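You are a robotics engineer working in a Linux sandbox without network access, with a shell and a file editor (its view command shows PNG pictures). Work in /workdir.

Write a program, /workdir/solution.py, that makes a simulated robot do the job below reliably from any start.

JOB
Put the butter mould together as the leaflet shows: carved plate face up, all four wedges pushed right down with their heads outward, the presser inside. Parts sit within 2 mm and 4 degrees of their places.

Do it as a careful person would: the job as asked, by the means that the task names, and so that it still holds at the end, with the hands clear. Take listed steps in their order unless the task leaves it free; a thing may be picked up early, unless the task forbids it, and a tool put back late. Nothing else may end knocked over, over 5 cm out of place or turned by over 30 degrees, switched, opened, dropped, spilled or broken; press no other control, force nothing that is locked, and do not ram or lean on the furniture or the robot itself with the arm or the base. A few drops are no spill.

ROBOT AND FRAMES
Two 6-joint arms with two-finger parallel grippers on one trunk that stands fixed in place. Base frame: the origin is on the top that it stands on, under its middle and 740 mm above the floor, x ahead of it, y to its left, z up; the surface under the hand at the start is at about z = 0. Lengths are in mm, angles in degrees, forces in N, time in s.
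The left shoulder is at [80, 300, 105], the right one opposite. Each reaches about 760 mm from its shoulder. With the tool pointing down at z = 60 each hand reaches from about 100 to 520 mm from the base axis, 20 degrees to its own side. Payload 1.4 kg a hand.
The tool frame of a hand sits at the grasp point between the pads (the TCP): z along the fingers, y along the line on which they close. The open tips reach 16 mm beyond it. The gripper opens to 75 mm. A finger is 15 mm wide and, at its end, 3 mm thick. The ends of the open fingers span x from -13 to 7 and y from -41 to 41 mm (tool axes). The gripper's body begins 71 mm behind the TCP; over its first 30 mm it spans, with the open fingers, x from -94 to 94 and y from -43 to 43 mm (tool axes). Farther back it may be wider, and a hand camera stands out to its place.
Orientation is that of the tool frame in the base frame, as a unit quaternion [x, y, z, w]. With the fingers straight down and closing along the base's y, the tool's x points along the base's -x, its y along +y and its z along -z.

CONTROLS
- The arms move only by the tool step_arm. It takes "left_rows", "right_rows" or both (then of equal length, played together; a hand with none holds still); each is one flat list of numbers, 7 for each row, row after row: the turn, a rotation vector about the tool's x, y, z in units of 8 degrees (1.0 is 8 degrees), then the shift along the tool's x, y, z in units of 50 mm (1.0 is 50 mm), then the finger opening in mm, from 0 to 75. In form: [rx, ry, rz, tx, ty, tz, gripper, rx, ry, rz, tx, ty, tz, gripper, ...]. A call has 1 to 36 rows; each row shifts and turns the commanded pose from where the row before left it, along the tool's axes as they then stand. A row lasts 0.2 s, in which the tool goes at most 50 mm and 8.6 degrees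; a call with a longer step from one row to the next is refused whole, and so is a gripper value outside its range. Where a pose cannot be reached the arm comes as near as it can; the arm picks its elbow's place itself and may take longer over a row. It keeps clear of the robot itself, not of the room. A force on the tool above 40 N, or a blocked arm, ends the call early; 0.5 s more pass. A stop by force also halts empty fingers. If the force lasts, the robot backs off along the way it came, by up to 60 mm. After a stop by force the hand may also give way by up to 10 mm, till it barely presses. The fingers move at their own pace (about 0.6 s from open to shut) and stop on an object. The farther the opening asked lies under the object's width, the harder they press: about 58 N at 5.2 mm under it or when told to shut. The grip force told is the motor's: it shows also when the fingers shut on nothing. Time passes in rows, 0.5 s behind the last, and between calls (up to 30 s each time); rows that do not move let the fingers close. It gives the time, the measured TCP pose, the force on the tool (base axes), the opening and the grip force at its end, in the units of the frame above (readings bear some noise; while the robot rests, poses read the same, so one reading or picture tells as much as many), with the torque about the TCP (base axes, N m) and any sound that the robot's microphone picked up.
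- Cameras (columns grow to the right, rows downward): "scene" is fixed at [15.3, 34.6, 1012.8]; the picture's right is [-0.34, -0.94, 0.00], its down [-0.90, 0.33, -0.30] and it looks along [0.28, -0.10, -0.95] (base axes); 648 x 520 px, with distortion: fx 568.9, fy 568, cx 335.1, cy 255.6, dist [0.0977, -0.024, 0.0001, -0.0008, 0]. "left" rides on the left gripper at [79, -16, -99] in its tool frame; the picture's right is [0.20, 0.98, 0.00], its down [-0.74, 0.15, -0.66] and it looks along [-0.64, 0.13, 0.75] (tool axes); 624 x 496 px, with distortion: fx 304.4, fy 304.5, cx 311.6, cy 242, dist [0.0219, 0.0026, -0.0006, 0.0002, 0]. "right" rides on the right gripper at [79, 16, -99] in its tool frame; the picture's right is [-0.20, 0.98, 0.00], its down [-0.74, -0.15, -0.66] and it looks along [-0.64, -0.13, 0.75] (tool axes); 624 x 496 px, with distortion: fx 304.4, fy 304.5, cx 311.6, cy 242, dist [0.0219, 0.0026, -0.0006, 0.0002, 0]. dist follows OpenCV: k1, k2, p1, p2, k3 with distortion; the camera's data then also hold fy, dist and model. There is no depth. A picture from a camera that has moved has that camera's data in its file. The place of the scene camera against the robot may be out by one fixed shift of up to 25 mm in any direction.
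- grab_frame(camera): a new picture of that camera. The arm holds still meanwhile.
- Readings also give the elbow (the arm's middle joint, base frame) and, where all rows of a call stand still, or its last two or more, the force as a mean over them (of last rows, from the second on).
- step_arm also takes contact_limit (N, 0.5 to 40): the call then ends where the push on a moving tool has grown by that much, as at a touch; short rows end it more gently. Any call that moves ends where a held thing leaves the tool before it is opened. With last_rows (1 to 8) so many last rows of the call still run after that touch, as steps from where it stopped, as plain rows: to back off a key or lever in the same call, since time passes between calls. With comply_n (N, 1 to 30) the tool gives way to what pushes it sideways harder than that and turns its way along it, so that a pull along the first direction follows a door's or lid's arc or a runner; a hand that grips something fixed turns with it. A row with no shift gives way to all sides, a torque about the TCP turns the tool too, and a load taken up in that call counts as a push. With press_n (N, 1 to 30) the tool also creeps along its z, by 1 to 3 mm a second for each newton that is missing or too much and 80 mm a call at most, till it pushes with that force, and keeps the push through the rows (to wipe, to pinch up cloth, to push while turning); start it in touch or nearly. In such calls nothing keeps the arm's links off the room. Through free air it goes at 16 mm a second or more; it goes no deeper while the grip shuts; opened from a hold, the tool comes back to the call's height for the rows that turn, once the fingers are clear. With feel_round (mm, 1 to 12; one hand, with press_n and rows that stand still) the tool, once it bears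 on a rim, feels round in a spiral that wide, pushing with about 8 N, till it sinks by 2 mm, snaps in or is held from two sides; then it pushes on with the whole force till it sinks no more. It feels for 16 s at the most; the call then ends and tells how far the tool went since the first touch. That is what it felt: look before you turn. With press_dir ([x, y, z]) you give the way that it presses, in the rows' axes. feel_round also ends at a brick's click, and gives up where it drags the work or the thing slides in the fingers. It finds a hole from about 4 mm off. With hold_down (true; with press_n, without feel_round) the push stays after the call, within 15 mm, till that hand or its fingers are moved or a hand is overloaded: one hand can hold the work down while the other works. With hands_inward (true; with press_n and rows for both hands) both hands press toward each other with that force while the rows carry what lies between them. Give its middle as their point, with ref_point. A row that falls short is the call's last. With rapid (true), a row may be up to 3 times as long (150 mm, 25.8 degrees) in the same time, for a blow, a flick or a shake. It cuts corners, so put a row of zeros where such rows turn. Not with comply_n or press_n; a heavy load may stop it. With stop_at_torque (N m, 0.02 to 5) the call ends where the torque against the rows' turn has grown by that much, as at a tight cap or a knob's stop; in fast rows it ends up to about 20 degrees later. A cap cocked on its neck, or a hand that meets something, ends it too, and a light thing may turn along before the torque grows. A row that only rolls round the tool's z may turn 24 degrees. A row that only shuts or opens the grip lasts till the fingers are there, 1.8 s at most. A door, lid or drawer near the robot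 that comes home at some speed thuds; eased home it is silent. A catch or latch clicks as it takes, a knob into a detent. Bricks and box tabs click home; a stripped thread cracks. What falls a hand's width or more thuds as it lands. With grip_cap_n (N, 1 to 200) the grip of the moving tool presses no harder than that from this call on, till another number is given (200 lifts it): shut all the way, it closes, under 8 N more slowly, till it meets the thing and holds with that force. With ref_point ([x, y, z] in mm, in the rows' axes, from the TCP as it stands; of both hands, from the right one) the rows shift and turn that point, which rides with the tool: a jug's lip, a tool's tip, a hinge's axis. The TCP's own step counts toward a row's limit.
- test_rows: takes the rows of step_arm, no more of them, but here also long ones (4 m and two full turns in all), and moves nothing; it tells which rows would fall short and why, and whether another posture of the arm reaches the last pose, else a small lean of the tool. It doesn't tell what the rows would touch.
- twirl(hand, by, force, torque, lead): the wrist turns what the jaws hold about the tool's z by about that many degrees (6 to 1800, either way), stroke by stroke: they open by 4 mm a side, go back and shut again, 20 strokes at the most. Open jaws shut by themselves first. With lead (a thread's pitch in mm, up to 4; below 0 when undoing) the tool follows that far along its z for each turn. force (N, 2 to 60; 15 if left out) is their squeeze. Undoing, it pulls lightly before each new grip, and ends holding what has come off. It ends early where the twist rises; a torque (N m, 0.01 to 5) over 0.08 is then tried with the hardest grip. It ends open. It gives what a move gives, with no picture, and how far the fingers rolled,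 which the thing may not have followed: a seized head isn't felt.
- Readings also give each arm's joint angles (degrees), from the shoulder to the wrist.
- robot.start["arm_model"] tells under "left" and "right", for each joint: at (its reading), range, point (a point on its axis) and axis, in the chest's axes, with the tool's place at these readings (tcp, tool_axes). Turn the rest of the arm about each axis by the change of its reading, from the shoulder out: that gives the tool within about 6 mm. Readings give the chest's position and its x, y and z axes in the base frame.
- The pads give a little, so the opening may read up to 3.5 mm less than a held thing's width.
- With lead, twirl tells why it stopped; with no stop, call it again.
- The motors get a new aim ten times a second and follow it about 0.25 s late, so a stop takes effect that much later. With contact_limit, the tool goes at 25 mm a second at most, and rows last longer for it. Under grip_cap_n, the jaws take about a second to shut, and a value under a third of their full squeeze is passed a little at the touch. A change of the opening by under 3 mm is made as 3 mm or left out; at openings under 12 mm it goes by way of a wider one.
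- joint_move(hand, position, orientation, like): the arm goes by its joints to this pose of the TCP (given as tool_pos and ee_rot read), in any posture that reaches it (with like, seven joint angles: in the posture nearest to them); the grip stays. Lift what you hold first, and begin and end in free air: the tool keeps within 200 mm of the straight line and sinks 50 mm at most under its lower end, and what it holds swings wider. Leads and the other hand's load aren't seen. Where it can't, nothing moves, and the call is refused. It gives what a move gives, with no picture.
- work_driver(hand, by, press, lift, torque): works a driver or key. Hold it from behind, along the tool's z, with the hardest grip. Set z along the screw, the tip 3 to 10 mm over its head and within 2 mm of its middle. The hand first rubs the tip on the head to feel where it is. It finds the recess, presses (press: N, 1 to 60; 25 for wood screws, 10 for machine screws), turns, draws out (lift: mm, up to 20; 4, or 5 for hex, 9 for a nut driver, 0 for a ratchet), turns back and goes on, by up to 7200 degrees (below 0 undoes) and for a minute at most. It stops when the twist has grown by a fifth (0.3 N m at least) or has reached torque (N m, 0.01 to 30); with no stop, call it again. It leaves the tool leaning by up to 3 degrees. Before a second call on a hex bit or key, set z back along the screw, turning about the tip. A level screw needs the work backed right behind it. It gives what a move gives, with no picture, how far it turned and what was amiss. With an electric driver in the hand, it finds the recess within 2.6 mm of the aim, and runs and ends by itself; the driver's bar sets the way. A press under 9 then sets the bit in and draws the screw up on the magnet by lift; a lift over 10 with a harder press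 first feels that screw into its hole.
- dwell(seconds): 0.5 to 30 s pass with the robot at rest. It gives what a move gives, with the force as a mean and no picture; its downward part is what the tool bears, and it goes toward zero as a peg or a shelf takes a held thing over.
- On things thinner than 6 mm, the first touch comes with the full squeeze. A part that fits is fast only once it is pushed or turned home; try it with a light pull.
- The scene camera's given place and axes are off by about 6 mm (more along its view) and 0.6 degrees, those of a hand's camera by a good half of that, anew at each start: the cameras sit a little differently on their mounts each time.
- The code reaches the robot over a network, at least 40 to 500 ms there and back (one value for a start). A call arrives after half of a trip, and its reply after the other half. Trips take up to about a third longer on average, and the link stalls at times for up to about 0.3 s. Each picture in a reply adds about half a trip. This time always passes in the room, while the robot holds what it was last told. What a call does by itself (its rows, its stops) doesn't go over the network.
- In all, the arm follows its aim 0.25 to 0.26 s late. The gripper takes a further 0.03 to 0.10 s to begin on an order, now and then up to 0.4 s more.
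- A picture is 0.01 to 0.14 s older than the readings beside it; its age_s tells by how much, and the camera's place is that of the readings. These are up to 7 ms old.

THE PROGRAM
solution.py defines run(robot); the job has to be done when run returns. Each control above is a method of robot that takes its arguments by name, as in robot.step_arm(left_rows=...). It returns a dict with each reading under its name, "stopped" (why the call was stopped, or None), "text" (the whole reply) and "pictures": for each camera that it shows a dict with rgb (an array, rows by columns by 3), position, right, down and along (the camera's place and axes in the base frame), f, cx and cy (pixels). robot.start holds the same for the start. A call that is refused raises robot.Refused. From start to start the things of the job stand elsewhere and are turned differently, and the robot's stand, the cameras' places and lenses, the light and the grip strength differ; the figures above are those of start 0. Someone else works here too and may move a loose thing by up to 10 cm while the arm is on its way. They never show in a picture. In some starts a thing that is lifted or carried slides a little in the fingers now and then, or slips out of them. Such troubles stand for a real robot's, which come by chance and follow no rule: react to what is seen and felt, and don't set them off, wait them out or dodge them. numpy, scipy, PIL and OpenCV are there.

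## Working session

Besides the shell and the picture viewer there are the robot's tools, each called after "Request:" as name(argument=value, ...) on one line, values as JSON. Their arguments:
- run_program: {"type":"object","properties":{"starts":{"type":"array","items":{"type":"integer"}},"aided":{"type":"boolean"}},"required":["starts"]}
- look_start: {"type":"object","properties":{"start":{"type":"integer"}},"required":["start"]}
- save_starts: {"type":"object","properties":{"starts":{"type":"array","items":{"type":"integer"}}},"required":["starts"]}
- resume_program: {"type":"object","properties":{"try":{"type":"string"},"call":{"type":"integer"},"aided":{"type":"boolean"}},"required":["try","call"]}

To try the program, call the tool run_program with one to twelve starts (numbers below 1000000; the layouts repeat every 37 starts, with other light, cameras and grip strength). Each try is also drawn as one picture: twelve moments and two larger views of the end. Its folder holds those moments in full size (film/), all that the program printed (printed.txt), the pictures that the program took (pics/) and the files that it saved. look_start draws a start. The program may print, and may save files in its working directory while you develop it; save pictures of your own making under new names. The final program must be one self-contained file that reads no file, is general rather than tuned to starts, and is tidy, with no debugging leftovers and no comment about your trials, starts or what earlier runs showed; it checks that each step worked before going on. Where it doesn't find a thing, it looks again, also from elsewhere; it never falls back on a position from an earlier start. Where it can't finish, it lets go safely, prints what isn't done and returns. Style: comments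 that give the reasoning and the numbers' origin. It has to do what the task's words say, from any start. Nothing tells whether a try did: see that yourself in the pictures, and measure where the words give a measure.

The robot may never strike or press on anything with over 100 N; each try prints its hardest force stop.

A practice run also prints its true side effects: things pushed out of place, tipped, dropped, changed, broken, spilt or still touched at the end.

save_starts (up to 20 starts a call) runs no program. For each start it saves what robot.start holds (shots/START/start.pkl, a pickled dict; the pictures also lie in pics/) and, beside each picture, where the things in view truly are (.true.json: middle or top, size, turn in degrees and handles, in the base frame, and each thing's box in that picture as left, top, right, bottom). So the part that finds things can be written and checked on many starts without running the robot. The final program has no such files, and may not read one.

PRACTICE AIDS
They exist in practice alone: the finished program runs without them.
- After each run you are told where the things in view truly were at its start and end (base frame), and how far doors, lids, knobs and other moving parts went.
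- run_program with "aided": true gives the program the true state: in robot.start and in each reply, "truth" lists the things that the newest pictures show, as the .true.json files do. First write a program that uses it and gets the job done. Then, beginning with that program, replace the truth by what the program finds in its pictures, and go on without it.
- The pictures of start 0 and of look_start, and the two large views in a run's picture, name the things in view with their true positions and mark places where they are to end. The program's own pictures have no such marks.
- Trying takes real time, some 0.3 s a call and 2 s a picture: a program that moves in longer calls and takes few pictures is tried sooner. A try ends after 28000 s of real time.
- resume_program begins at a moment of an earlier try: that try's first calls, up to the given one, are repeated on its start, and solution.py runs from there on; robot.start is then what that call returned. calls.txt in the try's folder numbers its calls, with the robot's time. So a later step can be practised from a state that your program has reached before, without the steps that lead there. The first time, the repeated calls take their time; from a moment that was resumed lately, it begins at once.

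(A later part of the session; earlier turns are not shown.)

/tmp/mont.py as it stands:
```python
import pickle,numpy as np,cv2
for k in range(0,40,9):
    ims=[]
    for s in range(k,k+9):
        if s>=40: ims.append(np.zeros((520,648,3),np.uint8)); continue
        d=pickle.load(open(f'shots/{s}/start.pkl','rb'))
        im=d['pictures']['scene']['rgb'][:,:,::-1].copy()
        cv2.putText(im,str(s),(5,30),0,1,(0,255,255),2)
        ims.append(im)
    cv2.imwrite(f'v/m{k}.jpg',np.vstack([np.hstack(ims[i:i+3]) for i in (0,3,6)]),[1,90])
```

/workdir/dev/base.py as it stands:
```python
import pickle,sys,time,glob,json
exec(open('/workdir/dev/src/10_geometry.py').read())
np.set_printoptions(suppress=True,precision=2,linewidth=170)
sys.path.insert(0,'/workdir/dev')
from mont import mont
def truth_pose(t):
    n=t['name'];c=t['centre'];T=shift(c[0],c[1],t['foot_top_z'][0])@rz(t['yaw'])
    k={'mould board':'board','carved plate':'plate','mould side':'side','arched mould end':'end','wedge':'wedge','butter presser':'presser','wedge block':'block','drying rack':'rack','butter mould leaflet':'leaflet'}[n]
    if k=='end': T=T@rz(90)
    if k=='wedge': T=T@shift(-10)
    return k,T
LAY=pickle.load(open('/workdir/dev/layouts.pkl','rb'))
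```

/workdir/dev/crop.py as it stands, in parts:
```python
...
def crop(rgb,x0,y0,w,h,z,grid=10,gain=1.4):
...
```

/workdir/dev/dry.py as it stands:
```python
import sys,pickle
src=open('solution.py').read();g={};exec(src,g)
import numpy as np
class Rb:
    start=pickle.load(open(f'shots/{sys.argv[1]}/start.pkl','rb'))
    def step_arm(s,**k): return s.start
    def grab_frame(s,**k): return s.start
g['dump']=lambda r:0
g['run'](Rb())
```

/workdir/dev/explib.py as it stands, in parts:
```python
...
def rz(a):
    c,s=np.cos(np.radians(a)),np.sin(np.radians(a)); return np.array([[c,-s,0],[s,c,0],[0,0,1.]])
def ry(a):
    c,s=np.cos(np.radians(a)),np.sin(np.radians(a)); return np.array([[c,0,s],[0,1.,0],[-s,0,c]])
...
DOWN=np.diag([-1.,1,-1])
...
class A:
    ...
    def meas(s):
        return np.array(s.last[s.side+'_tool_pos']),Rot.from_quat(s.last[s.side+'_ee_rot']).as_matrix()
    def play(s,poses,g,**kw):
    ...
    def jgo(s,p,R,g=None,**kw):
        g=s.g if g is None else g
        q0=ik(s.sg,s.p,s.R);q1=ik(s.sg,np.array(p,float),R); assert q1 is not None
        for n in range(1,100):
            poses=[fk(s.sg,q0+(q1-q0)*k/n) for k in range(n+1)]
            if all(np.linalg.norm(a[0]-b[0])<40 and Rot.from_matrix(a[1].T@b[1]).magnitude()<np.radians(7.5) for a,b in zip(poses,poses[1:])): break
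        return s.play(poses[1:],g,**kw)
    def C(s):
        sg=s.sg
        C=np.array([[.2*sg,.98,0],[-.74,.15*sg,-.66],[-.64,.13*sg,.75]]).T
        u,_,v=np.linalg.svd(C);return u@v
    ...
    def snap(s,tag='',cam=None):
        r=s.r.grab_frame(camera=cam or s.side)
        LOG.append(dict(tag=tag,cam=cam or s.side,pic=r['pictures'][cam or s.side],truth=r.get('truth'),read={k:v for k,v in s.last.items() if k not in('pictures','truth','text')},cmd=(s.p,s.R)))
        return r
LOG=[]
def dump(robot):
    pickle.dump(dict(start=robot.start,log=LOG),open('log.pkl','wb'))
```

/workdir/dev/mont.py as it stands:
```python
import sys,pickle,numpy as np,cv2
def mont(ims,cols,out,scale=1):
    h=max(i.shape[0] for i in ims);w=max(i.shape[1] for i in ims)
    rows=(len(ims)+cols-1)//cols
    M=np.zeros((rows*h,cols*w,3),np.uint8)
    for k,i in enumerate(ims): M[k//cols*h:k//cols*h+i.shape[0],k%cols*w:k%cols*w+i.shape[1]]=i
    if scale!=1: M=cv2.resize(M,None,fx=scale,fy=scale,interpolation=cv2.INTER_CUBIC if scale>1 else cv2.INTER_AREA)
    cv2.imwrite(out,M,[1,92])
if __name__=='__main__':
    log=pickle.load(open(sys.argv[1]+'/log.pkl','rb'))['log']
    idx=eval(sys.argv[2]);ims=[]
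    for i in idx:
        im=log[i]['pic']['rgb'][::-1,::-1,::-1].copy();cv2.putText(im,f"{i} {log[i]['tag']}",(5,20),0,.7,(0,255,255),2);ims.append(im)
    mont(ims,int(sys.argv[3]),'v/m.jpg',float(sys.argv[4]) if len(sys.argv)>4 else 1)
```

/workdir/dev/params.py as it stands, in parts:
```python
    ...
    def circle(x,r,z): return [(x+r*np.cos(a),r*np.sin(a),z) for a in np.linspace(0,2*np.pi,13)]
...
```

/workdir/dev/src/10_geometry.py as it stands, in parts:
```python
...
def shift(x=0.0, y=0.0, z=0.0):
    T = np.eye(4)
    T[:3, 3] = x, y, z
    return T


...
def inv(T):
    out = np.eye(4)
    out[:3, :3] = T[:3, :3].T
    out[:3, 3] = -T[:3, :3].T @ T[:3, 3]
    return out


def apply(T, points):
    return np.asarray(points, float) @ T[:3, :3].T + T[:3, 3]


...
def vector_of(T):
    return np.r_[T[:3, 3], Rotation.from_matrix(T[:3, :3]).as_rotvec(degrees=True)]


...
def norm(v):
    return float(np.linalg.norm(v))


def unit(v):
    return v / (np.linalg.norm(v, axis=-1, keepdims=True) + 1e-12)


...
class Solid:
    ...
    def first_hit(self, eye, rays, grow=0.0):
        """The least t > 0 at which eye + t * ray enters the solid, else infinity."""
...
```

View /workdir/v/m1.jpg

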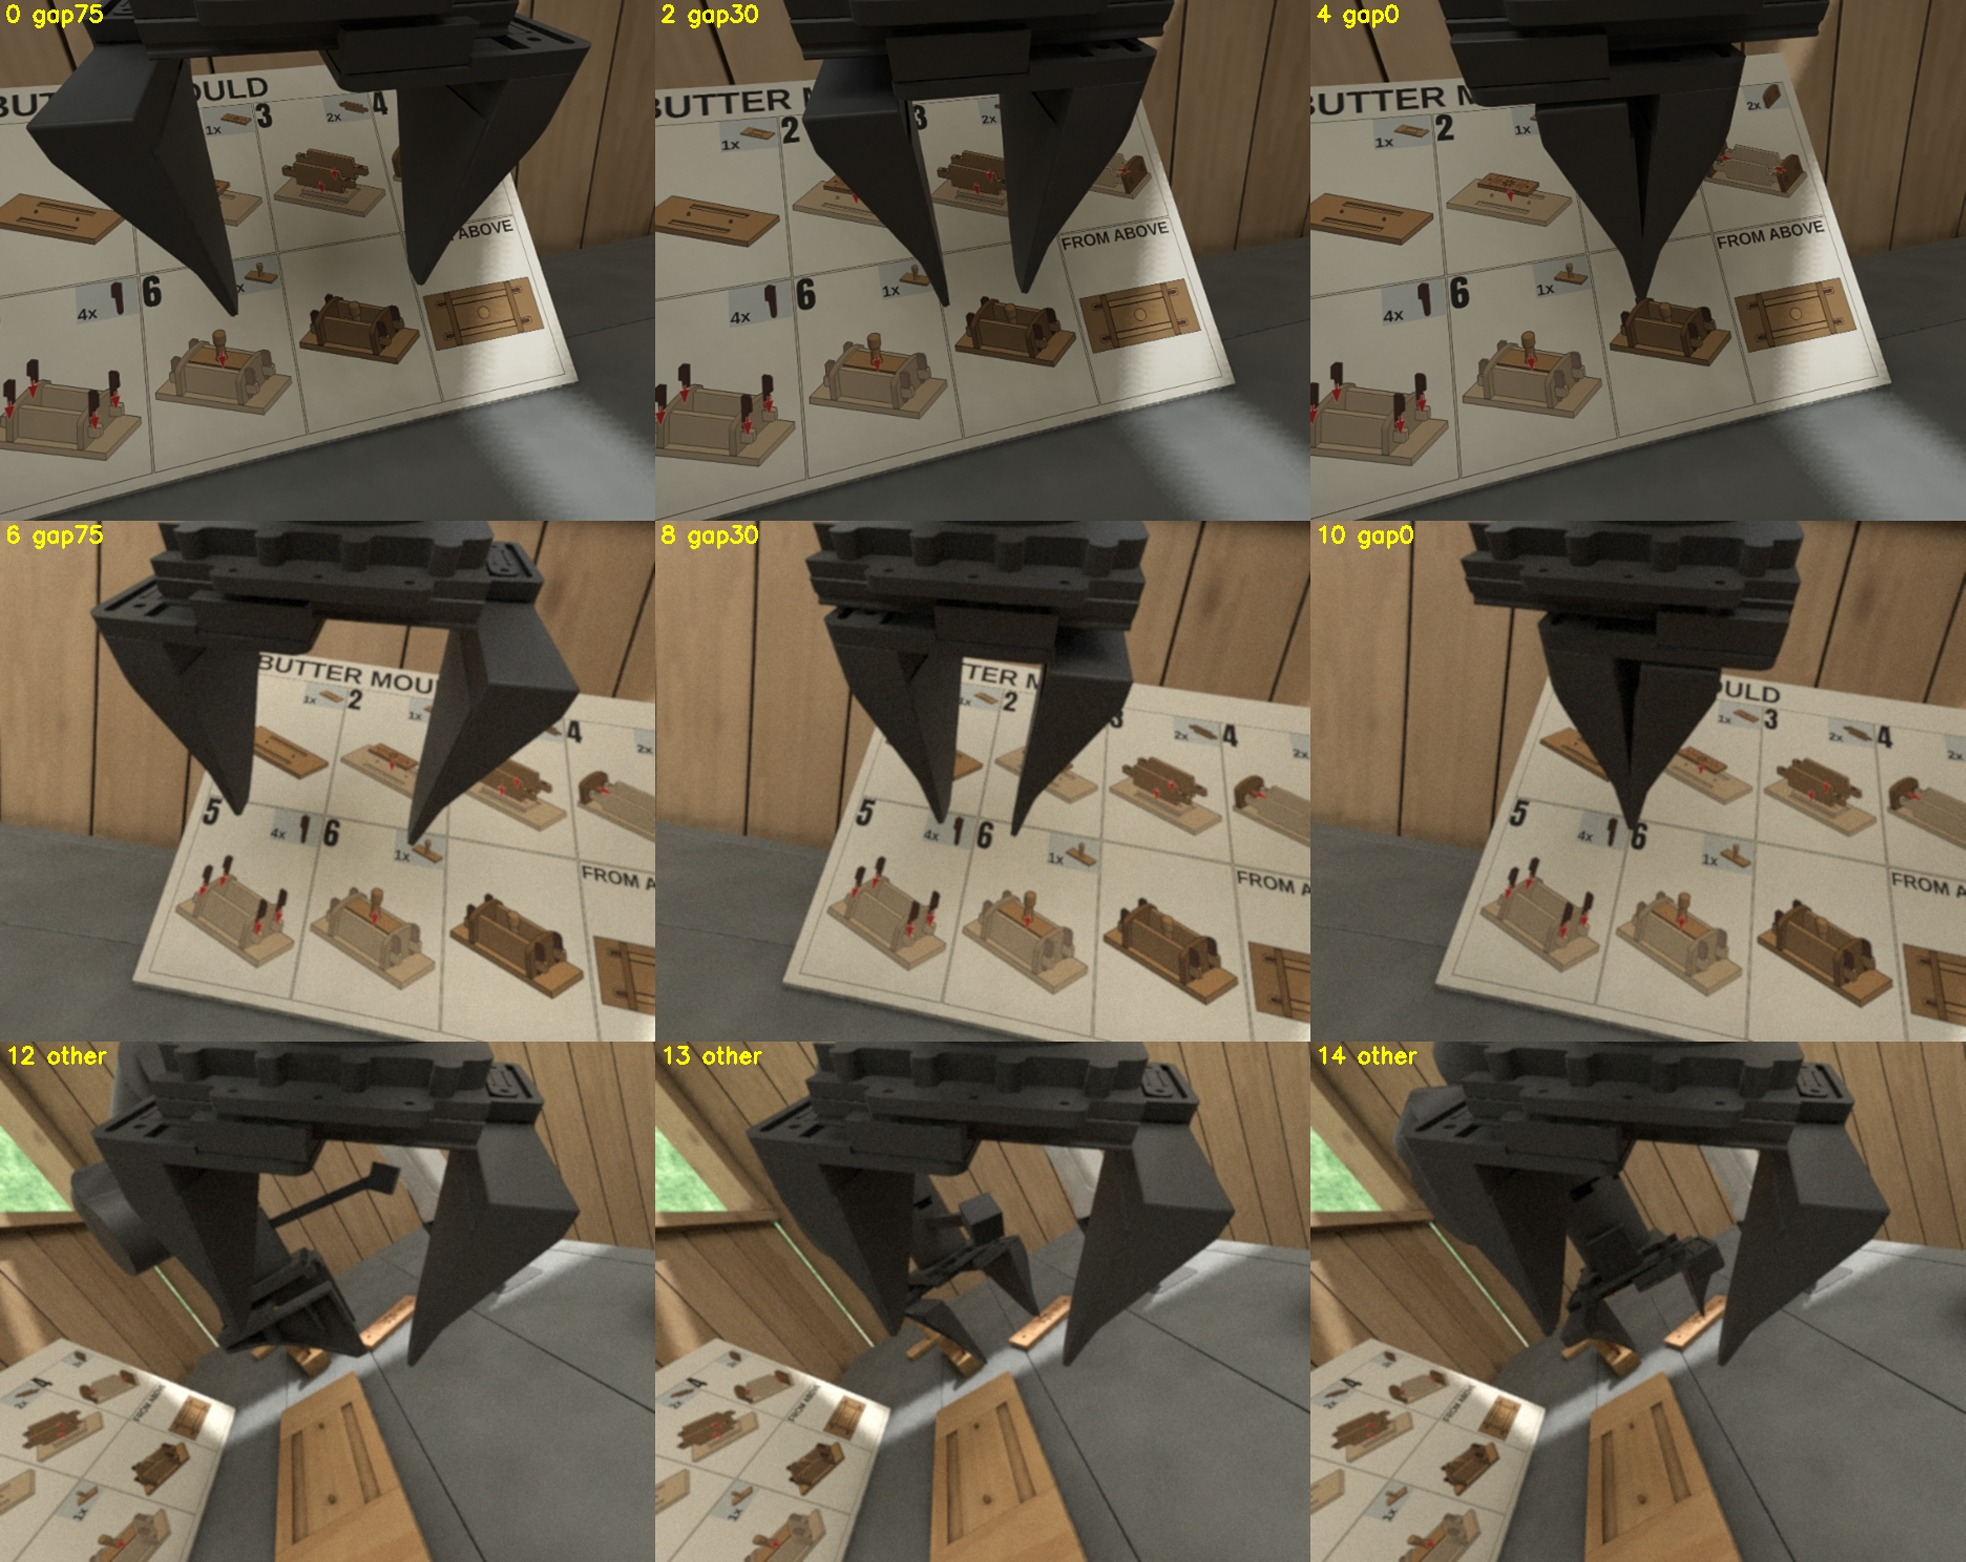

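```bash
cd /workdir; cat dev/explib.py > solution.py; cat >> solution.py <<'E'
def run(robot):
    L=A(robot,'left');R=A(robot,'right')
    L.jgo([380,300,260],ry(-30)@DOWN,0)
    R.jgo([380,-300,260],ry(-30)@DOWN)
    for g in (75,15):
      for yaw in (0,45,90,150):
        R.jgo([300,-20,110],rz(yaw)@DOWN,g)
        L.jgo([330,150,215],rz(-100)@ry(-50)@DOWN); L.snap('other')
        LOG[-1]['other']=R.meas()
    R.jgo([300,-20,110],rz(0)@DOWN,15)
    L.jgo([330,100,150],rz(-100)@ry(-50)@DOWN); L.snap('other')
    LOG[-1]['other']=R.meas()
    L.jgo([380,300,260],ry(-30)@DOWN)
    dump(robot)
E
python3 dev/dry.py 0 2>&1| grep -v cmd
```

```text
Traceback (most recent call last):
  File "/workdir/dev/dry.py", line 9, in <module>
    g['run'](Rb())
    ~~~~~~~~^^^^^^
  File "<string>", line 93, in run
  File "<string>", line 54, in jgo
AssertionError
```

View /workdir/v/m.jpg

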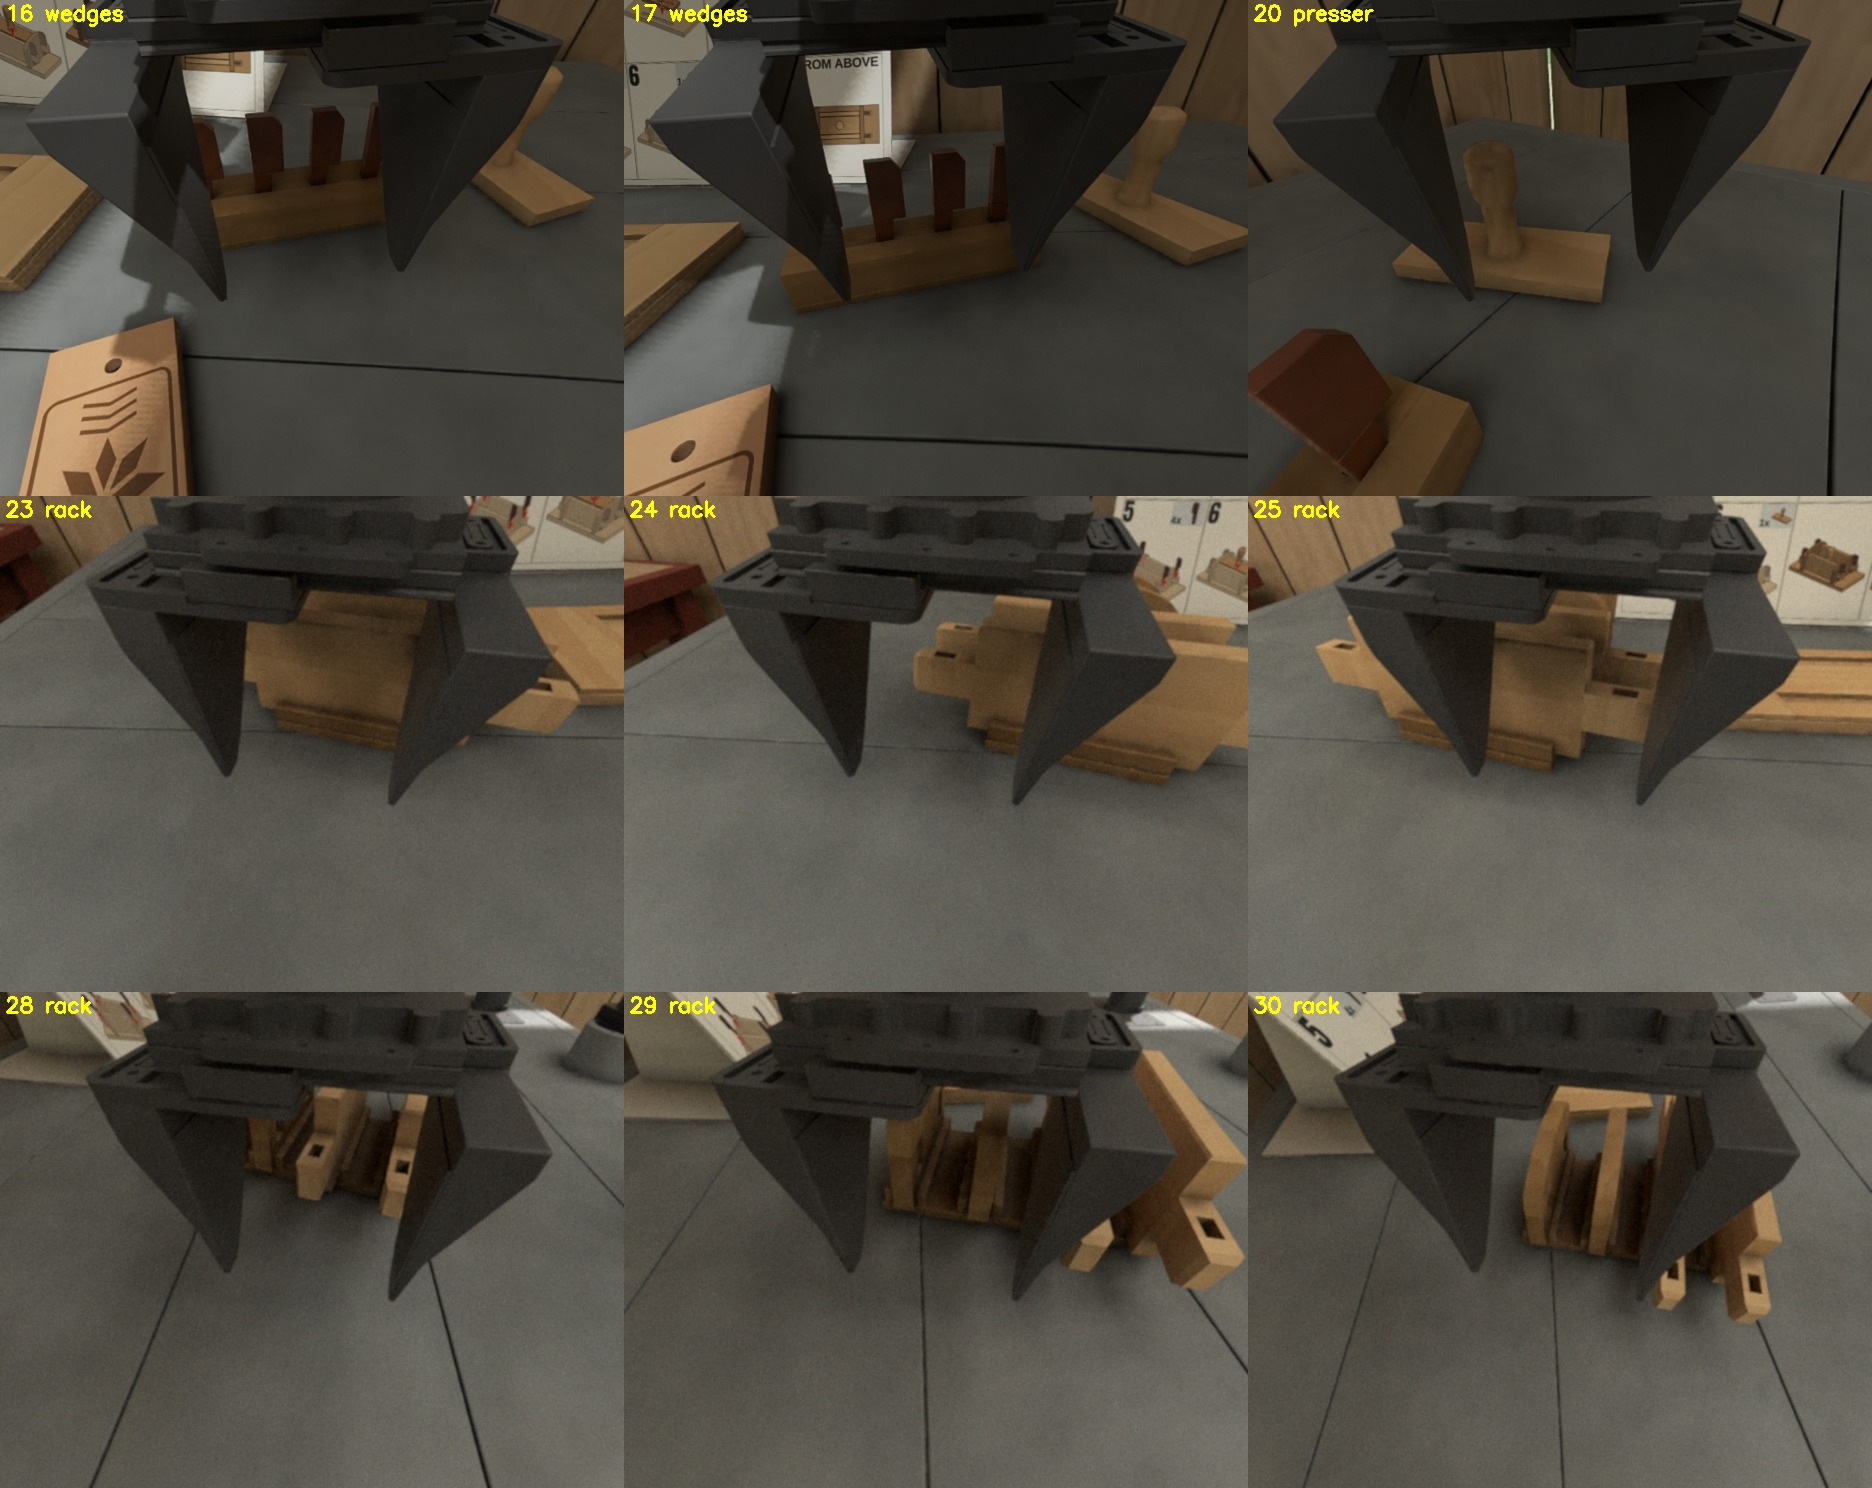

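```bash
cd /workdir; sed -i 's/\[300,-20,110\]/[280,-40,100]/; s/(0,45,90,150)/(0,45,90,140)/' solution.py;  python3 dev/dry.py 0 2>&1| grep -v cmd
```

```text
Traceback (most recent call last):
  File "/workdir/dev/dry.py", line 9, in <module>
    g['run'](Rb())
    ~~~~~~~~^^^^^^
  File "<string>", line 93, in run
  File "<string>", line 54, in jgo
AssertionError
```

```bash
cd /workdir; sed -i 's/\[330,150,215\],rz(-100)@ry(-50)/[310,130,170],rz(-85)@ry(-55)/; s/\[330,100,150\],rz(-100)@ry(-50)/[300,80,130],rz(-85)@ry(-55)/' solution.py;  python3 dev/dry.py 0 2>&1| grep -v cmd
```

```text
(no output)
```

Request:
run_program(starts=[0], aided=true)

```text
start 0: the program ran to its end; ended at 43 s after 30 calls; force stops 0; side effects: none; picture: runs/008_start0/film.png
truly, at the start (base frame, mm): mould board middle [394.0, -61.0, 12.0], turned -89.0 degrees; carved plate middle [241.0, -296.0, 6.0], turned -157.0 degrees; mould side middle [305.0, 231.0, 43.0], turned -104.0 degrees; arched mould end middle [406.0, 205.0, 46.0], turned -14.0 degrees; wedge middle [396.0, -298.0, 43.0], turned -73.0 degrees; wedge middle [407.0, -335.0, 43.0], turned -73.0 degrees; mould side middle [356.0, 218.0, 43.0], turned -104.0 degrees; arched mould end middle [457.0, 192.0, 46.0], turned -14.0 degrees; wedge middle [418.0, -371.0, 43.0], turned -73.0 degrees; wedge middle [429.0, -408.0, 43.0], turned -73.0 degrees; butter presser middle [484.0, -521.0, 42.0], turned -156.0 degrees; wedge block middle [411.0, -350.0, 15.0], turned -73.0 degrees; drying rack middle [381.0, 212.0, 10.0], turned -14.0 degrees; butter mould leaflet middle [670.0, -96.0, 133.0], turned -92.0 degrees
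truly, at the end (base frame, mm): mould board middle [394.0, -61.0, 12.0], turned -89.0 degrees; carved plate middle [241.0, -296.0, 6.0], turned -157.0 degrees; mould side middle [305.0, 231.0, 43.0], turned -104.0 degrees; arched mould end middle [406.0, 205.0, 46.0], turned -14.0 degrees; wedge middle [396.0, -298.0, 43.0], turned -73.0 degrees; wedge middle [407.0, -335.0, 43.0], turned -73.0 degrees; mould side middle [356.0, 218.0, 43.0], turned -104.0 degrees; arched mould end middle [457.0, 192.0, 46.0], turned -14.0 degrees; wedge middle [418.0, -371.0, 43.0], turned -73.0 degrees; wedge middle [429.0, -408.0, 43.0], turned -73.0 degrees; butter presser middle [484.0, -521.0, 42.0], turned -156.0 degrees; drying rack middle [381.0, 212.0, 10.0], turned -14.0 degrees; wedge block middle [411.0, -350.0, 15.0], turned -73.0 degrees; butter mould leaflet middle [670.0, -96.0, 133.0], turned -92.0 degrees
left cmd [380. 300. 260.] err [ 0.6 -1.3 -0.7] [0.22 0.2  0.06] F [1.8, -0.3, 2.4] gap 0.0 t 1.8 None []
right cmd [ 380. -300.  260.] err [ 0.7  2.9 -2.3] [0.02 0.68 0.36] F [0.8, 1.0, 0.7] gap 74.9 t 3.5 None []
right cmd [280. -40. 100.] err [ 3.9 -1.2  2.9] [ 0.46 -0.34 -0.11] F [-0.3, -0.1, 0.4] gap 74.9 t 6.0 None []
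left cmd [310. 130. 170.] err [ 1.2  1.1 -0.7] [0.54 0.55 0.58] F [1.1, -0.2, 1.8] gap 0.0 t 9.2 None []
right cmd [280. -40. 100.] err [ 0.4 -1.5  0.3] [ 0.   -0.   -0.48] F [0.8, 0.1, 0.5] gap 74.9 t 11.7 None []
left cmd [310. 130. 170.] err [ 1.1  1.1 -0.9] [0.57 0.59 0.64] F [0.6, -0.6, 0.3] gap 0.0 t 12.5 None []
right cmd [280. -40. 100.] err [ 0.8 -0.8 -1.2] [-0.41  0.24 -0.65] F [-1.7, -1.6, 0.0] gap 74.9 t 14.9 None []
left cmd [310. 130. 170.] err [ 1.   1.1 -0.9] [0.57 0.59 0.64] F [0.0, 0.4, -1.1] gap 0.0 t 15.8 None []
right cmd [280. -40. 100.] err [ 1.3 -0.4 -2.4] [-0.32  0.12 -0.6 ] F [-0.4, -0.4, -0.1] gap 74.9 t 18.1 None []
left cmd [310. 130. 170.] err [ 0.9  1.  -1. ] [0.57 0.59 0.64] F [0.7, 0.9, 1.1] gap 0.0 t 19.0 None []
right cmd [280. -40. 100.] err [-0.7  0.4  0.1] [ 0.11 -0.    0.46] F [0.8, 1.1, 0.7] gap 15.4 t 23.7 None []
left cmd [310. 130. 170.] err [ 0.8  1.  -1.1] [0.61 0.63 0.54] F [0.8, 0.6, 0.4] gap 0.0 t 24.6 None []
right cmd [280. -40. 100.] err [ 0.2 -0.5  0.2] [ 0.15 -0.06 -0.69] F [-0.5, -0.6, -0.3] gap 15.4 t 26.9 None []
left cmd [310. 130. 170.] err [ 1.  1. -1.] [0.44 0.44 0.54] F [0.5, -0.4, 0.3] gap 0.0 t 27.7 None []
right cmd [280. -40. 100.] err [ 1.2  0.1 -1.6] [-0.32  0.16 -0.4 ] F [0.9, 0.7, -0.3] gap 15.4 t 30.1 None []
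left cmd [310. 130. 170.] err [ 0.9  1.  -1. ] [0.44 0.44 0.54] F [0.4, 0.4, 0.0] gap 0.0 t 30.9 None []
right cmd [280. -40. 100.] err [ 1.  -0.4 -2. ] [-0.32  0.12 -0.39] F [0.7, -0.2, -0.3] gap 15.4 t 33.2 None []
left cmd [310. 130. 170.] err [ 0.9  1.  -1. ] [0.44 0.44 0.54] F [0.4, 0.2, 0.6] gap 0.0 t 34.1 None []
right cmd [280. -40. 100.] err [ 0.3 -0.1 -0.6] [-0.11  0.11  0.23] F [-1.2, -0.7, -0.5] gap 15.4 t 38.8 None []
left cmd [300.  80. 130.] err [2.8 1.2 0.3] [ 0.2   0.02 -0.07] F [2.5, 0.0, 0.6] gap 0.0 t 39.9 None []
left cmd [380. 300. 260.] err [ 1.7 -1.9 -1. ] [-0.21 -0.13 -0.53] F [0.5, 0.2, -0.8] gap 0.0 t 43.2 None []
```

```bash
cd /workdir; cat > /tmp/t.py <<'E'
exec(open('dev/base.py').read())
log=pickle.load(open(sorted(glob.glob('runs/*_start0'))[-1]+'/log.pkl','rb'))['log']
ims=[]
for i in [0,2,4,6,7,8]:
    p=log[i]['pic'];C=np.eye(4);C[:3]=np.array([p['right'],p['down'],p['along'],p['position']]).T
    im=(255*(p['rgb'][:,:,::-1]/255.)**.6).astype(np.uint8);im=cv2.resize(im,None,fx=2,fy=2,interpolation=cv2.INTER_CUBIC)
    T=np.eye(4);T[:3,3],T[:3,:3]=log[i]['other']
    P=np.array([(x,0,z) for x in range(-120,101,20) for z in range(-180,21,20)] if i in(0,4,8) else [(0,y,z) for y in range(-100,101,20) for z in range(-180,21,20)],float)
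    uv=cv2.projectPoints(apply(inv(C)@T,P),np.zeros(3),np.zeros(3),np.array([[p['f'],0,p['cx']],[0,p['fy'],p['cy']],[0,0,1]]),np.array(p['dist']))[0][:,0]
    for (u,v),q in zip(uv,P): cv2.circle(im,(int(2*u),int(2*v)),3 if not q.any() else 1,(0,0,255) if not q[:2].any() else (0,255,0),-1)
    ims.append(im[::-1,::-1][330:,300:950])
mont(ims,3,'v/m.jpg')
E
python3 /tmp/t.py
```

```text
(no output)
```

View /workdir/v/m.jpg

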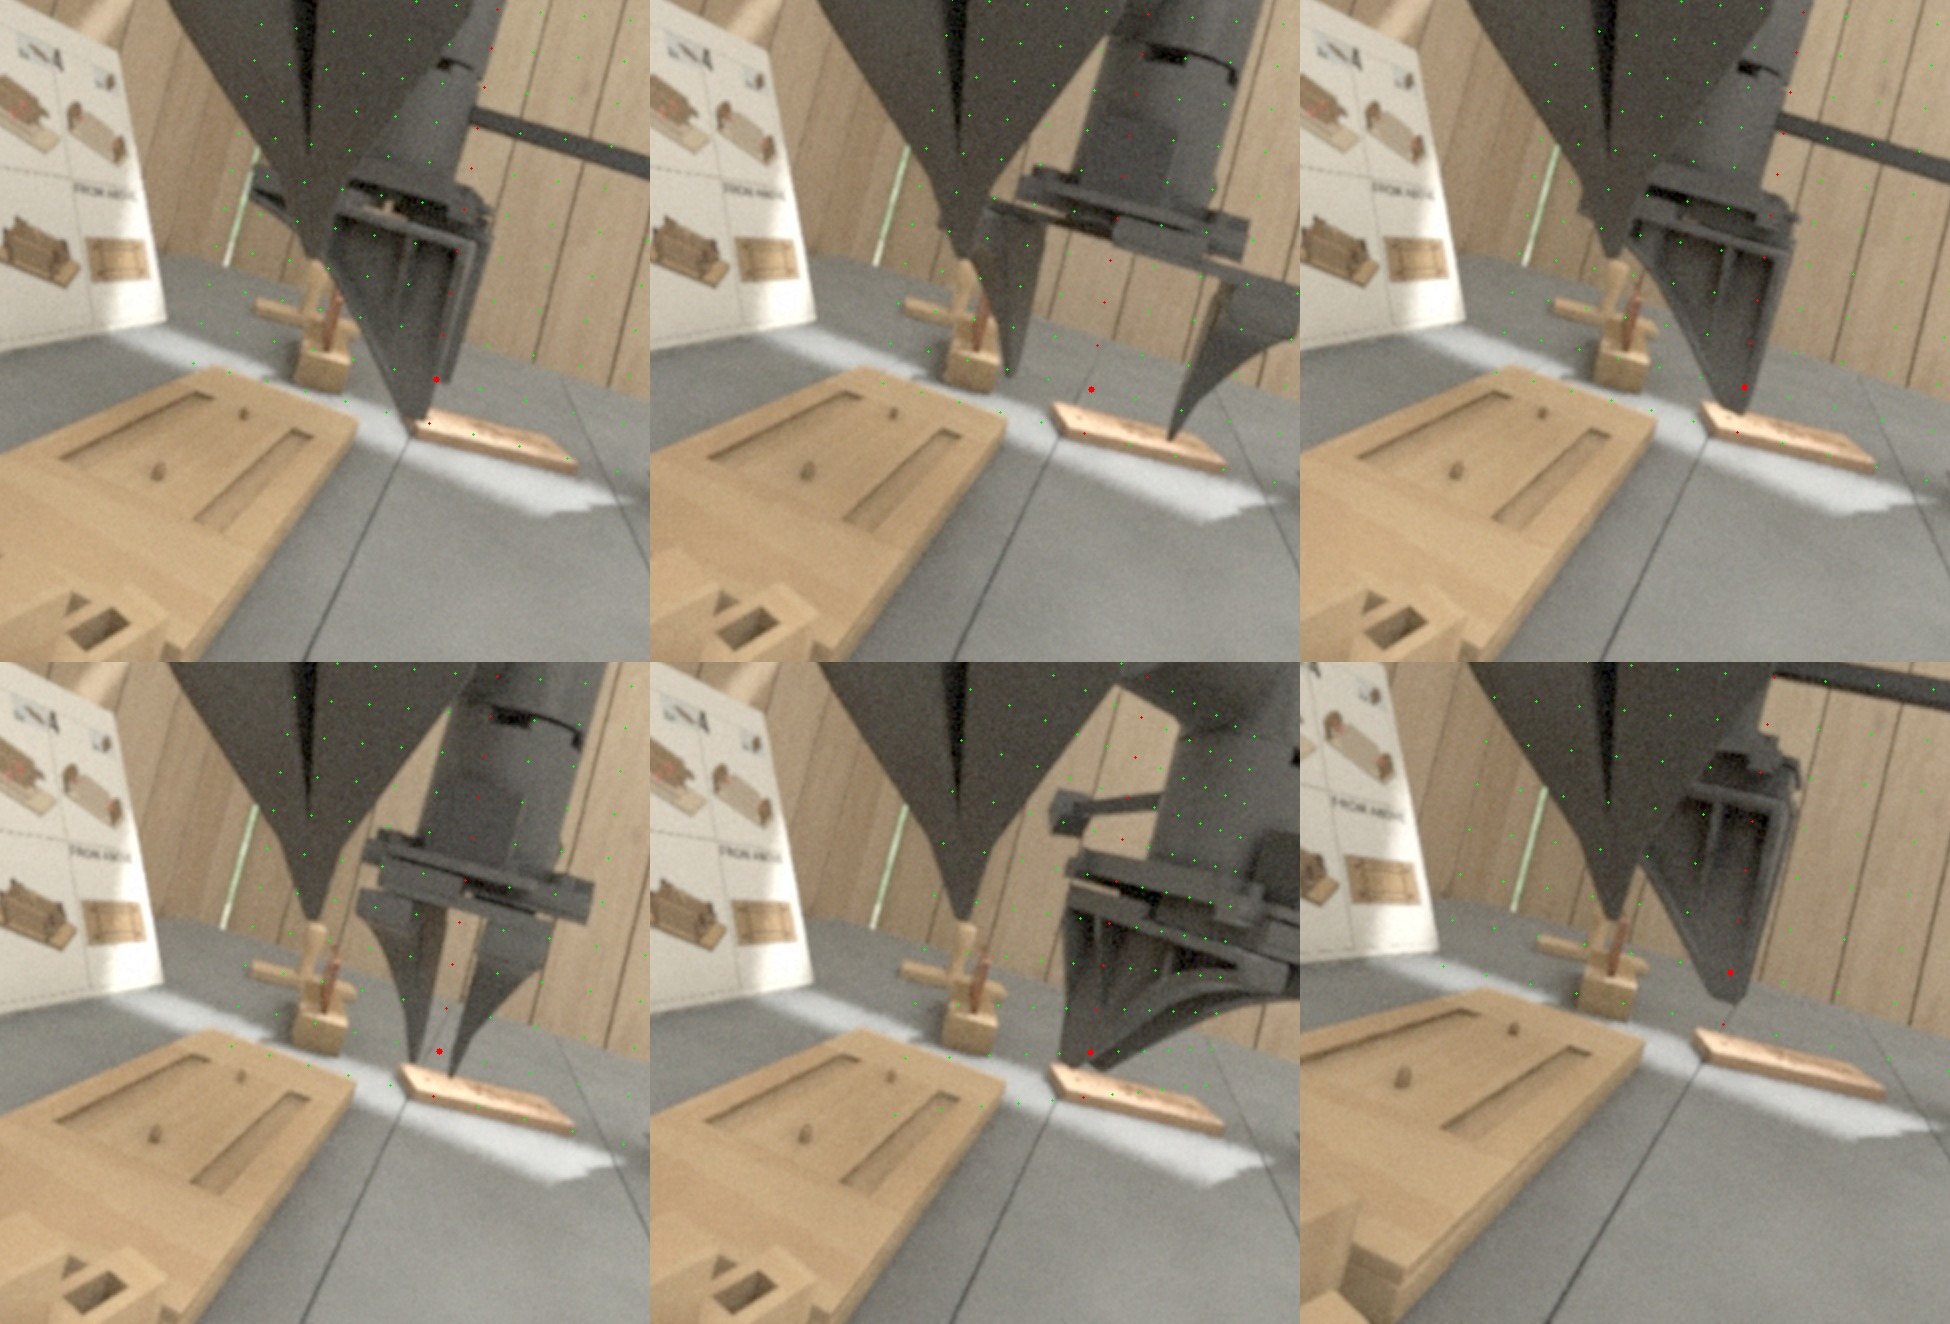

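```bash
cd /workdir; cat > dev/src/30_vision.py <<'E'

# ---------------------------------------------------------------------------
# Seeing: the edges of known shapes are fitted to the edges in a picture
# ---------------------------------------------------------------------------


class View:
    """One picture with its lens, and the pose that the robot gives for it."""

    def __init__(self, picture):
        self.rgb = np.asarray(picture["rgb"]).astype(np.float32)
        self.height, self.width = self.rgb.shape[:2]
        self.focal = np.array([picture["f"], picture.get("fy", picture["f"])], float)
        self.centre = np.array([picture["cx"], picture["cy"]], float)
        self.dist = np.array(picture.get("dist", np.zeros(5)), float)
        self.given = shift(*picture["position"])
        axes = np.array([picture["right"], picture["down"], picture["along"]], float).T
        self.given[:3, :3] = Rotation.from_matrix(axes).as_matrix()
        # Red against blue tells wood (about 0.35) from the grey top and the
        # black fingers (about 0), in sun and in shade alike.
        soft = cv2.GaussianBlur(self.rgb, (0, 0), 0.8)
        self.warmth = (soft[..., 0] - soft[..., 2]) / (soft[..., 0] + soft[..., 2] + 12)
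        self.layers = np.dstack([self.rgb, self.warmth])

    def project(self, points):
        x, y = (points[..., :2] / np.maximum(points[..., 2:], 1.0)).T
        r2 = np.minimum(x * x + y * y, 4.0)
        k1, k2, p1, p2, k3 = self.dist
        radial = 1 + r2 * (k1 + r2 * (k2 + r2 * k3))
        u = x * radial + 2 * p1 * x * y + p2 * (r2 + 2 * x * x)
        v = y * radial + 2 * p2 * x * y + p1 * (r2 + 2 * y * y)
        return np.array([u, v]).T * self.focal + self.centre

    def rays(self, pixels):
        plain = ((np.asarray(pixels, float) - self.centre) / self.focal).reshape(-1, 1, 2)
        return np.c_[cv2.undistortPoints(plain, np.eye(3), self.dist)[:, 0], np.ones(len(plain))]

    def shows(self, pixels, border=3):
        return np.all((pixels >= border) & (pixels <= [self.width - 1 - border, self.height - 1 - border]), -1)


def sample(image, pixels):
    pixels = pixels.astype(np.float32)
    return cv2.remap(image, pixels[..., 0], pixels[..., 1], cv2.INTER_LINEAR, borderMode=cv2.BORDER_REPLICATE)


class Item:
    """A solid as it takes part in a fit: wooden or not, fitted or only hiding others."""

    def __init__(self, solid, fitted=True, wooden=True, grow=0.0, weight=1.0):
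        self.solid, self.fitted, self.wooden, self.grow, self.weight = solid, fitted, wooden, grow, weight


class Edges:
    """The points of the items' edges that a camera sees, for poses in the camera's frame."""

    def __init__(self, view, items, poses, spacing):
        owner, index, points, tangents, outward = [], [], [], [], []
        for k, (item, T) in enumerate(zip(items, poses)):
            if not item.fitted:
                continue
            solid = item.solid
            sight = unit(inv(T)[:3, 3] - solid.points)
            a, b = (solid.face_a * sight).sum(1), (solid.face_b * sight).sum(1)
            rim = (a * b < 0) & (solid.bend > 0)
            # Gentle bends show as an outline only, and so does all of a black finger.
            crease = (np.minimum(a, b) > 0) & (np.abs(solid.bend) > 35) & item.wooden
            P = apply(T, solid.points)
            chosen = np.flatnonzero((rim | crease) & (P[:, 2] > 30) & view.shows(view.project(P)))
            owner.append(np.full(len(chosen), k))
            index.append(chosen)
            points.append(P[chosen])
            tangents.append(solid.tangents[chosen] @ T[:3, :3].T)
            outward.append(((solid.face_a + solid.face_b) * rim[:, None])[chosen] @ T[:3, :3].T)
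        self.owner, self.index = np.concatenate(owner), np.concatenate(index)
        self.points, tangents, outward = np.vstack(points), np.vstack(tangents), np.vstack(outward)
        self.pixels = view.project(self.points)
        run = view.project(self.points + tangents) - self.pixels
        self.normals = unit(run)[:, ::-1] * [1, -1]
        side = ((view.project(self.points + 0.1 * outward) - self.pixels) * self.normals).sum(1)
        self.normals[side < 0] *= -1
        self.rim = np.abs(outward).sum(1) > 0
        self.foreshortened = np.linalg.norm(run, axis=1) * self.points[:, 2] / view.focal[0] < 0.2
        self.bare = np.zeros(len(self.owner), bool)
        if not len(self.owner):
            return
        # One point for each cell of the picture, so that far things count no more than they show.
        cell = np.c_[self.pixels // spacing, self.owner, np.abs(self.normals[:, 0]) > 0.7]
        self._keep(np.isin(np.arange(len(cell)), np.unique(cell, axis=0, return_index=True)[1]) & ~self.foreshortened)
        if not len(self.owner):
            return
        seen, covered = np.ones(len(self.owner), bool), np.zeros(len(self.owner), bool)
        beside = view.rays(self.pixels + 2.5 * self.normals)
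        for k, (item, T) in enumerate(zip(items, poses)):
            eye = inv(T)[:3, 3]
            hit = item.solid.first_hit(eye, self.points @ T[:3, :3], -0.05 if item.fitted else item.grow)
            seen &= hit > 1 - 0.5 / self.points[:, 2]
            if item.wooden:
                covered |= np.isfinite(item.solid.first_hit(eye, beside @ T[:3, :3]))
        # Where wood stands against the bare top, the picture must get less warm outward.
        self.bare = self.rim & ~covered & np.array([item.wooden for item in items])[self.owner]
        self._keep(seen)

    def _keep(self, mask):
        for name, column in vars(self).items():
            setattr(self, name, column[mask])

    def strength(self, view, reach):
        """How much of an edge there is (0 to 1), and its gradient, at half pixels along each normal."""
        offsets = np.arange(-reach - 1.5, reach + 1.6, 0.5)
        tangents = self.normals[:, ::-1] * [1, -1]
        line = self.pixels[:, None] + offsets[:, None] * self.normals[:, None]
        profile = sum(sample(view.layers, line + t * tangents[:, None]) for t in (-2, -1, 0, 1, 2)) / 5
        inner, outer = profile[:, :-6] + profile[:, 1:-5] + profile[:, 2:-4], \
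            profile[:, 6:] + profile[:, 5:-1] + profile[:, 4:-2]
        step = (inner - outer) / 3
        near = profile[:, 1:-5] + 2 * profile[:, 2:-4] - 2 * profile[:, 4:-2] - profile[:, 5:-1]
        gradient = np.linalg.norm(near[..., :3], axis=-1)
        contrast = np.linalg.norm(step[..., :3], axis=-1) / (np.linalg.norm(inner + outer, axis=-1) / 6 + 25)
        any_edge = contrast ** 2 / (contrast ** 2 + 0.08 ** 2)
        wood_edge = np.clip(step[..., 3] / 0.1, 0, 1)
        return np.where(self.bare[:, None], wood_edge, 0.6 * any_edge), gradient


def edge_peaks(strength, gradient, reach):
    """The offsets of the gradient's peaks, to a fraction of a pixel, with their strengths."""
    left, middle, right = gradient[:, :-2], gradient[:, 1:-1], gradient[:, 2:]
    peak = (middle > left) & (middle >= right)
    fraction = np.clip((left - right) / np.minimum(2 * (left - 2 * middle + right), -1e-6), -0.5, 0.5)
    offsets = -reach + 0.5 * (np.arange(1, gradient.shape[1] - 1) + fraction)
    weights = np.where(peak, strength[:, 1:-1], 0)
    best = np.argsort(-weights, axis=1)[:, :max(3, int(reach * 0.6))]
    return np.take_along_axis(offsets, best, 1), np.take_along_axis(weights, best, 1)


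class Fit:
    """Fits items to a picture.

    poses_of(x) gives each item's pose in the camera's frame. The unknowns x
    are scaled so that they are expected at 0 give or take 1.
    """

    # Neighbouring points err alike, so about six of them count as one measurement.
    SHARE = 1 / 6

    def __init__(self, view, items, poses_of, size, start=None):
        self.view, self.items, self.poses_of = view, items, poses_of
        self.x = np.zeros(size) if start is None else np.array(start, float)
        self.information = np.eye(size)
        self.count, self.support = np.zeros(len(items)), np.zeros(len(items))

    def _linearise(self, spacing):
        poses = np.array(self.poses_of(self.x))
        edges = Edges(self.view, self.items, poses, spacing)
        back = np.array([inv(T) for T in poses])
        columns = []
        for delta in np.eye(len(self.x)) * 0.01:
            moves = (np.array(self.poses_of(self.x + delta)) @ back)[edges.owner]
            moved = np.einsum("nij,nj->ni", moves[:, :3, :3], edges.points) + moves[:, :3, 3]
            columns.append(((self.view.project(moved) - edges.pixels) * edges.normals).sum(1) / 0.01)
        return edges, np.array(columns).T, np.array([item.weight for item in self.items])[edges.owner]

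    def _descend(self, slopes, offsets, weights, worth, step, widths):
        """Pulls each point toward its nearest strong peaks, with a narrowing tolerance."""
        for width in widths:
            miss = offsets - (slopes @ step)[:, None]
            pull = weights * np.exp(-0.5 * (miss / width) ** 2)
            total = pull.sum(1)
            trust = worth * self.SHARE * total / (total + 0.25) / width ** 2
            wanted = (pull * miss).sum(1) / (total + 1e-9)
            information = slopes.T @ (trust[:, None] * slopes) + np.eye(len(step))
            step = step + np.linalg.solve(information, slopes.T @ (trust * wanted) - self.x - step)
        score = self.SHARE * worth @ np.log1p(pull.max(1) / 0.15) - 0.5 * norm(self.x + step) ** 2
        return step, score, information, pull.max(1)

    def search(self, spread=1.0, tries=2500):
        """Tries many poses round the present one and takes the best."""
        edges, slopes, worth = self._linearise(7)
        if len(slopes) < 8:
            return self
        reach = int(np.clip(2.2 * spread * np.percentile(np.linalg.norm(slopes, axis=1), 85), 5, 60))
        width = max(1.2, reach / 10)
        strength, gradient = edges.strength(self.view, reach)
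        offsets, weights = edge_peaks(strength, gradient, reach)
        grid = np.arange(-reach - 1, reach + 2)
        table = np.log1p((weights[..., None] * np.exp(-0.5 * ((offsets[..., None] - grid) / width) ** 2)).max(1) / 0.15)
        table[:, [0, -1]] = 0
        random = np.random.default_rng(0)
        steps = spread * random.standard_normal((tries, len(self.x))) * random.uniform(0.3, 1.2, (tries, 1))
        steps[0] = 0
        cells = np.clip(np.rint(steps @ slopes.T).astype(int) + reach + 1, 0, len(grid) - 1)
        scores = table[np.arange(len(slopes)), cells] @ worth
        widths = np.geomspace(1.5 * width, 1.0, 10)
        found = [self._descend(slopes, offsets, weights, worth, steps[k], widths)
                 for k in [0, *np.argsort(-scores)[:14]]]
        self.x = self.x + max(found, key=lambda result: result[1])[0]
        return self

    def polish(self, rounds=(2.0, 1.0)):
        """Settles on the nearest edges; support is the share of each item's points that found one."""
        for width in rounds:
            edges, slopes, worth = self._linearise(3)
            if len(slopes) < 8:
                return self
            reach = int(2.5 * width + 1.5)
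            offsets, weights = edge_peaks(*edges.strength(self.view, reach), reach)
            step, self.score, self.information, match = self._descend(
                slopes, offsets, weights, worth, np.zeros(len(self.x)), np.geomspace(width, width * 0.55, 8))
            self.x = self.x + step
        self.edges, self.match = edges, match
        self.count = np.bincount(edges.owner, minlength=len(self.items))
        self.support = np.bincount(edges.owner, match > 0.15, len(self.items)) / np.maximum(self.count, 1)
        return self
E
cat >> dev/base.py <<'E'
exec(open('/workdir/dev/src/30_vision.py').read())
def overlay(fit,z=2,roi=None,gamma=.75):
    v=fit.view;im=(255*(np.clip(v.rgb[:,:,::-1],0,255)/255.)**gamma).astype(np.uint8)
    im=cv2.resize(im,None,fx=z,fy=z,interpolation=cv2.INTER_CUBIC)
    e=Edges(v,fit.items,fit.poses_of(fit.x),3)
    if len(e.pixels):
      o,w=edge_peaks(*e.strength(v,3),3);m=(w*np.exp(-.5*(o/.6)**2)).max(1)
      for (u,vv),mm,b in zip((e.pixels+.5)*z-.5,m,e.bare):
        cv2.circle(im,(int(u*8),int(vv*8)),5 if z<3 else 8,((0,255,0) if b else (255,255,0)) if mm>.15 else (0,0,255),-1,cv2.LINE_AA,3)
    if roi=='auto' and len(e.pixels):
        lo=np.maximum(e.pixels.min(0)-10,0).astype(int)*z;hi=(e.pixels.max(0)+10).astype(int)*z;im=im[lo[1]:hi[1],lo[0]:hi[0]]
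    elif roi not in(None,'auto'): im=im[roi[1]*z:roi[3]*z,roi[0]*z:roi[2]*z]
    return np.ascontiguousarray(im[::-1,::-1])
def tool_of(read,side):
    T=shift(*read[side+'_tool_pos']);T[:3,:3]=Rotation.from_quat(read[side+'_ee_rot']).as_matrix();return T
E
cat > /tmp/t.py <<'E'
exec(open('dev/base.py').read())
# nominal mounts, averaged
for side in('left','right'):
    V=[]
    for s in range(40):
        d=pickle.load(open(f'shots/{s}/start.pkl','rb'));V.append(vector_of(inv(tool_of(d,side))@View(d['pictures'][side]).given))
    print(side,np.mean(V,0),np.std(V,0))
for r in('005','007'):
  log=pickle.load(open(f'runs/{r}_start0/log.pkl','rb'))['log']
  for side in('left','right'):
    V=[vector_of(inv(tool_of(l['read'],side))@View(l['pic']).given) for l in log if l['cam']==side];print(side,np.mean(V,0),np.std(V,0))
log=pickle.load(open('runs/007_start0/log.pkl','rb'))['log']
sys.path.insert(0,'dev');from crop import crop
g=lambda i:(255*(log[i]['pic']['rgb']/255.)**.6).astype(np.uint8)
mont([crop(g(0),50,180,560,316,3,20,1.2),crop(g(6),50,180,560,316,3,20,1.2)],1,'v/m.jpg')
E
python3 /tmp/t.py
```

```text
left [ 78.93 -16.38 -98.29 -34.35 -27.94  74.69] [0.32 0.25 0.21 0.07 0.06 0.07]
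right [ 78.93  16.37 -99.5  -29.46 -36.26  96.82] [0.56 0.53 0.46 0.08 0.07 0.07]
left [ 78.96 -16.06 -98.46 -34.33 -27.89  74.67] [0.32 0.34 0.18 0.14 0.12 0.17]
right [ 78.48  16.24 -99.49 -29.46 -36.23  96.83] [0.5  0.45 0.18 0.09 0.1  0.1 ]
left [ 79.43 -16.34 -98.62 -34.31 -27.94  74.68] [0.3  0.5  0.26 0.07 0.08 0.07]
right [ 78.54  16.12 -99.5  -29.46 -36.14  96.83] [0.4  0.37 0.35 0.13 0.07 0.06]
```

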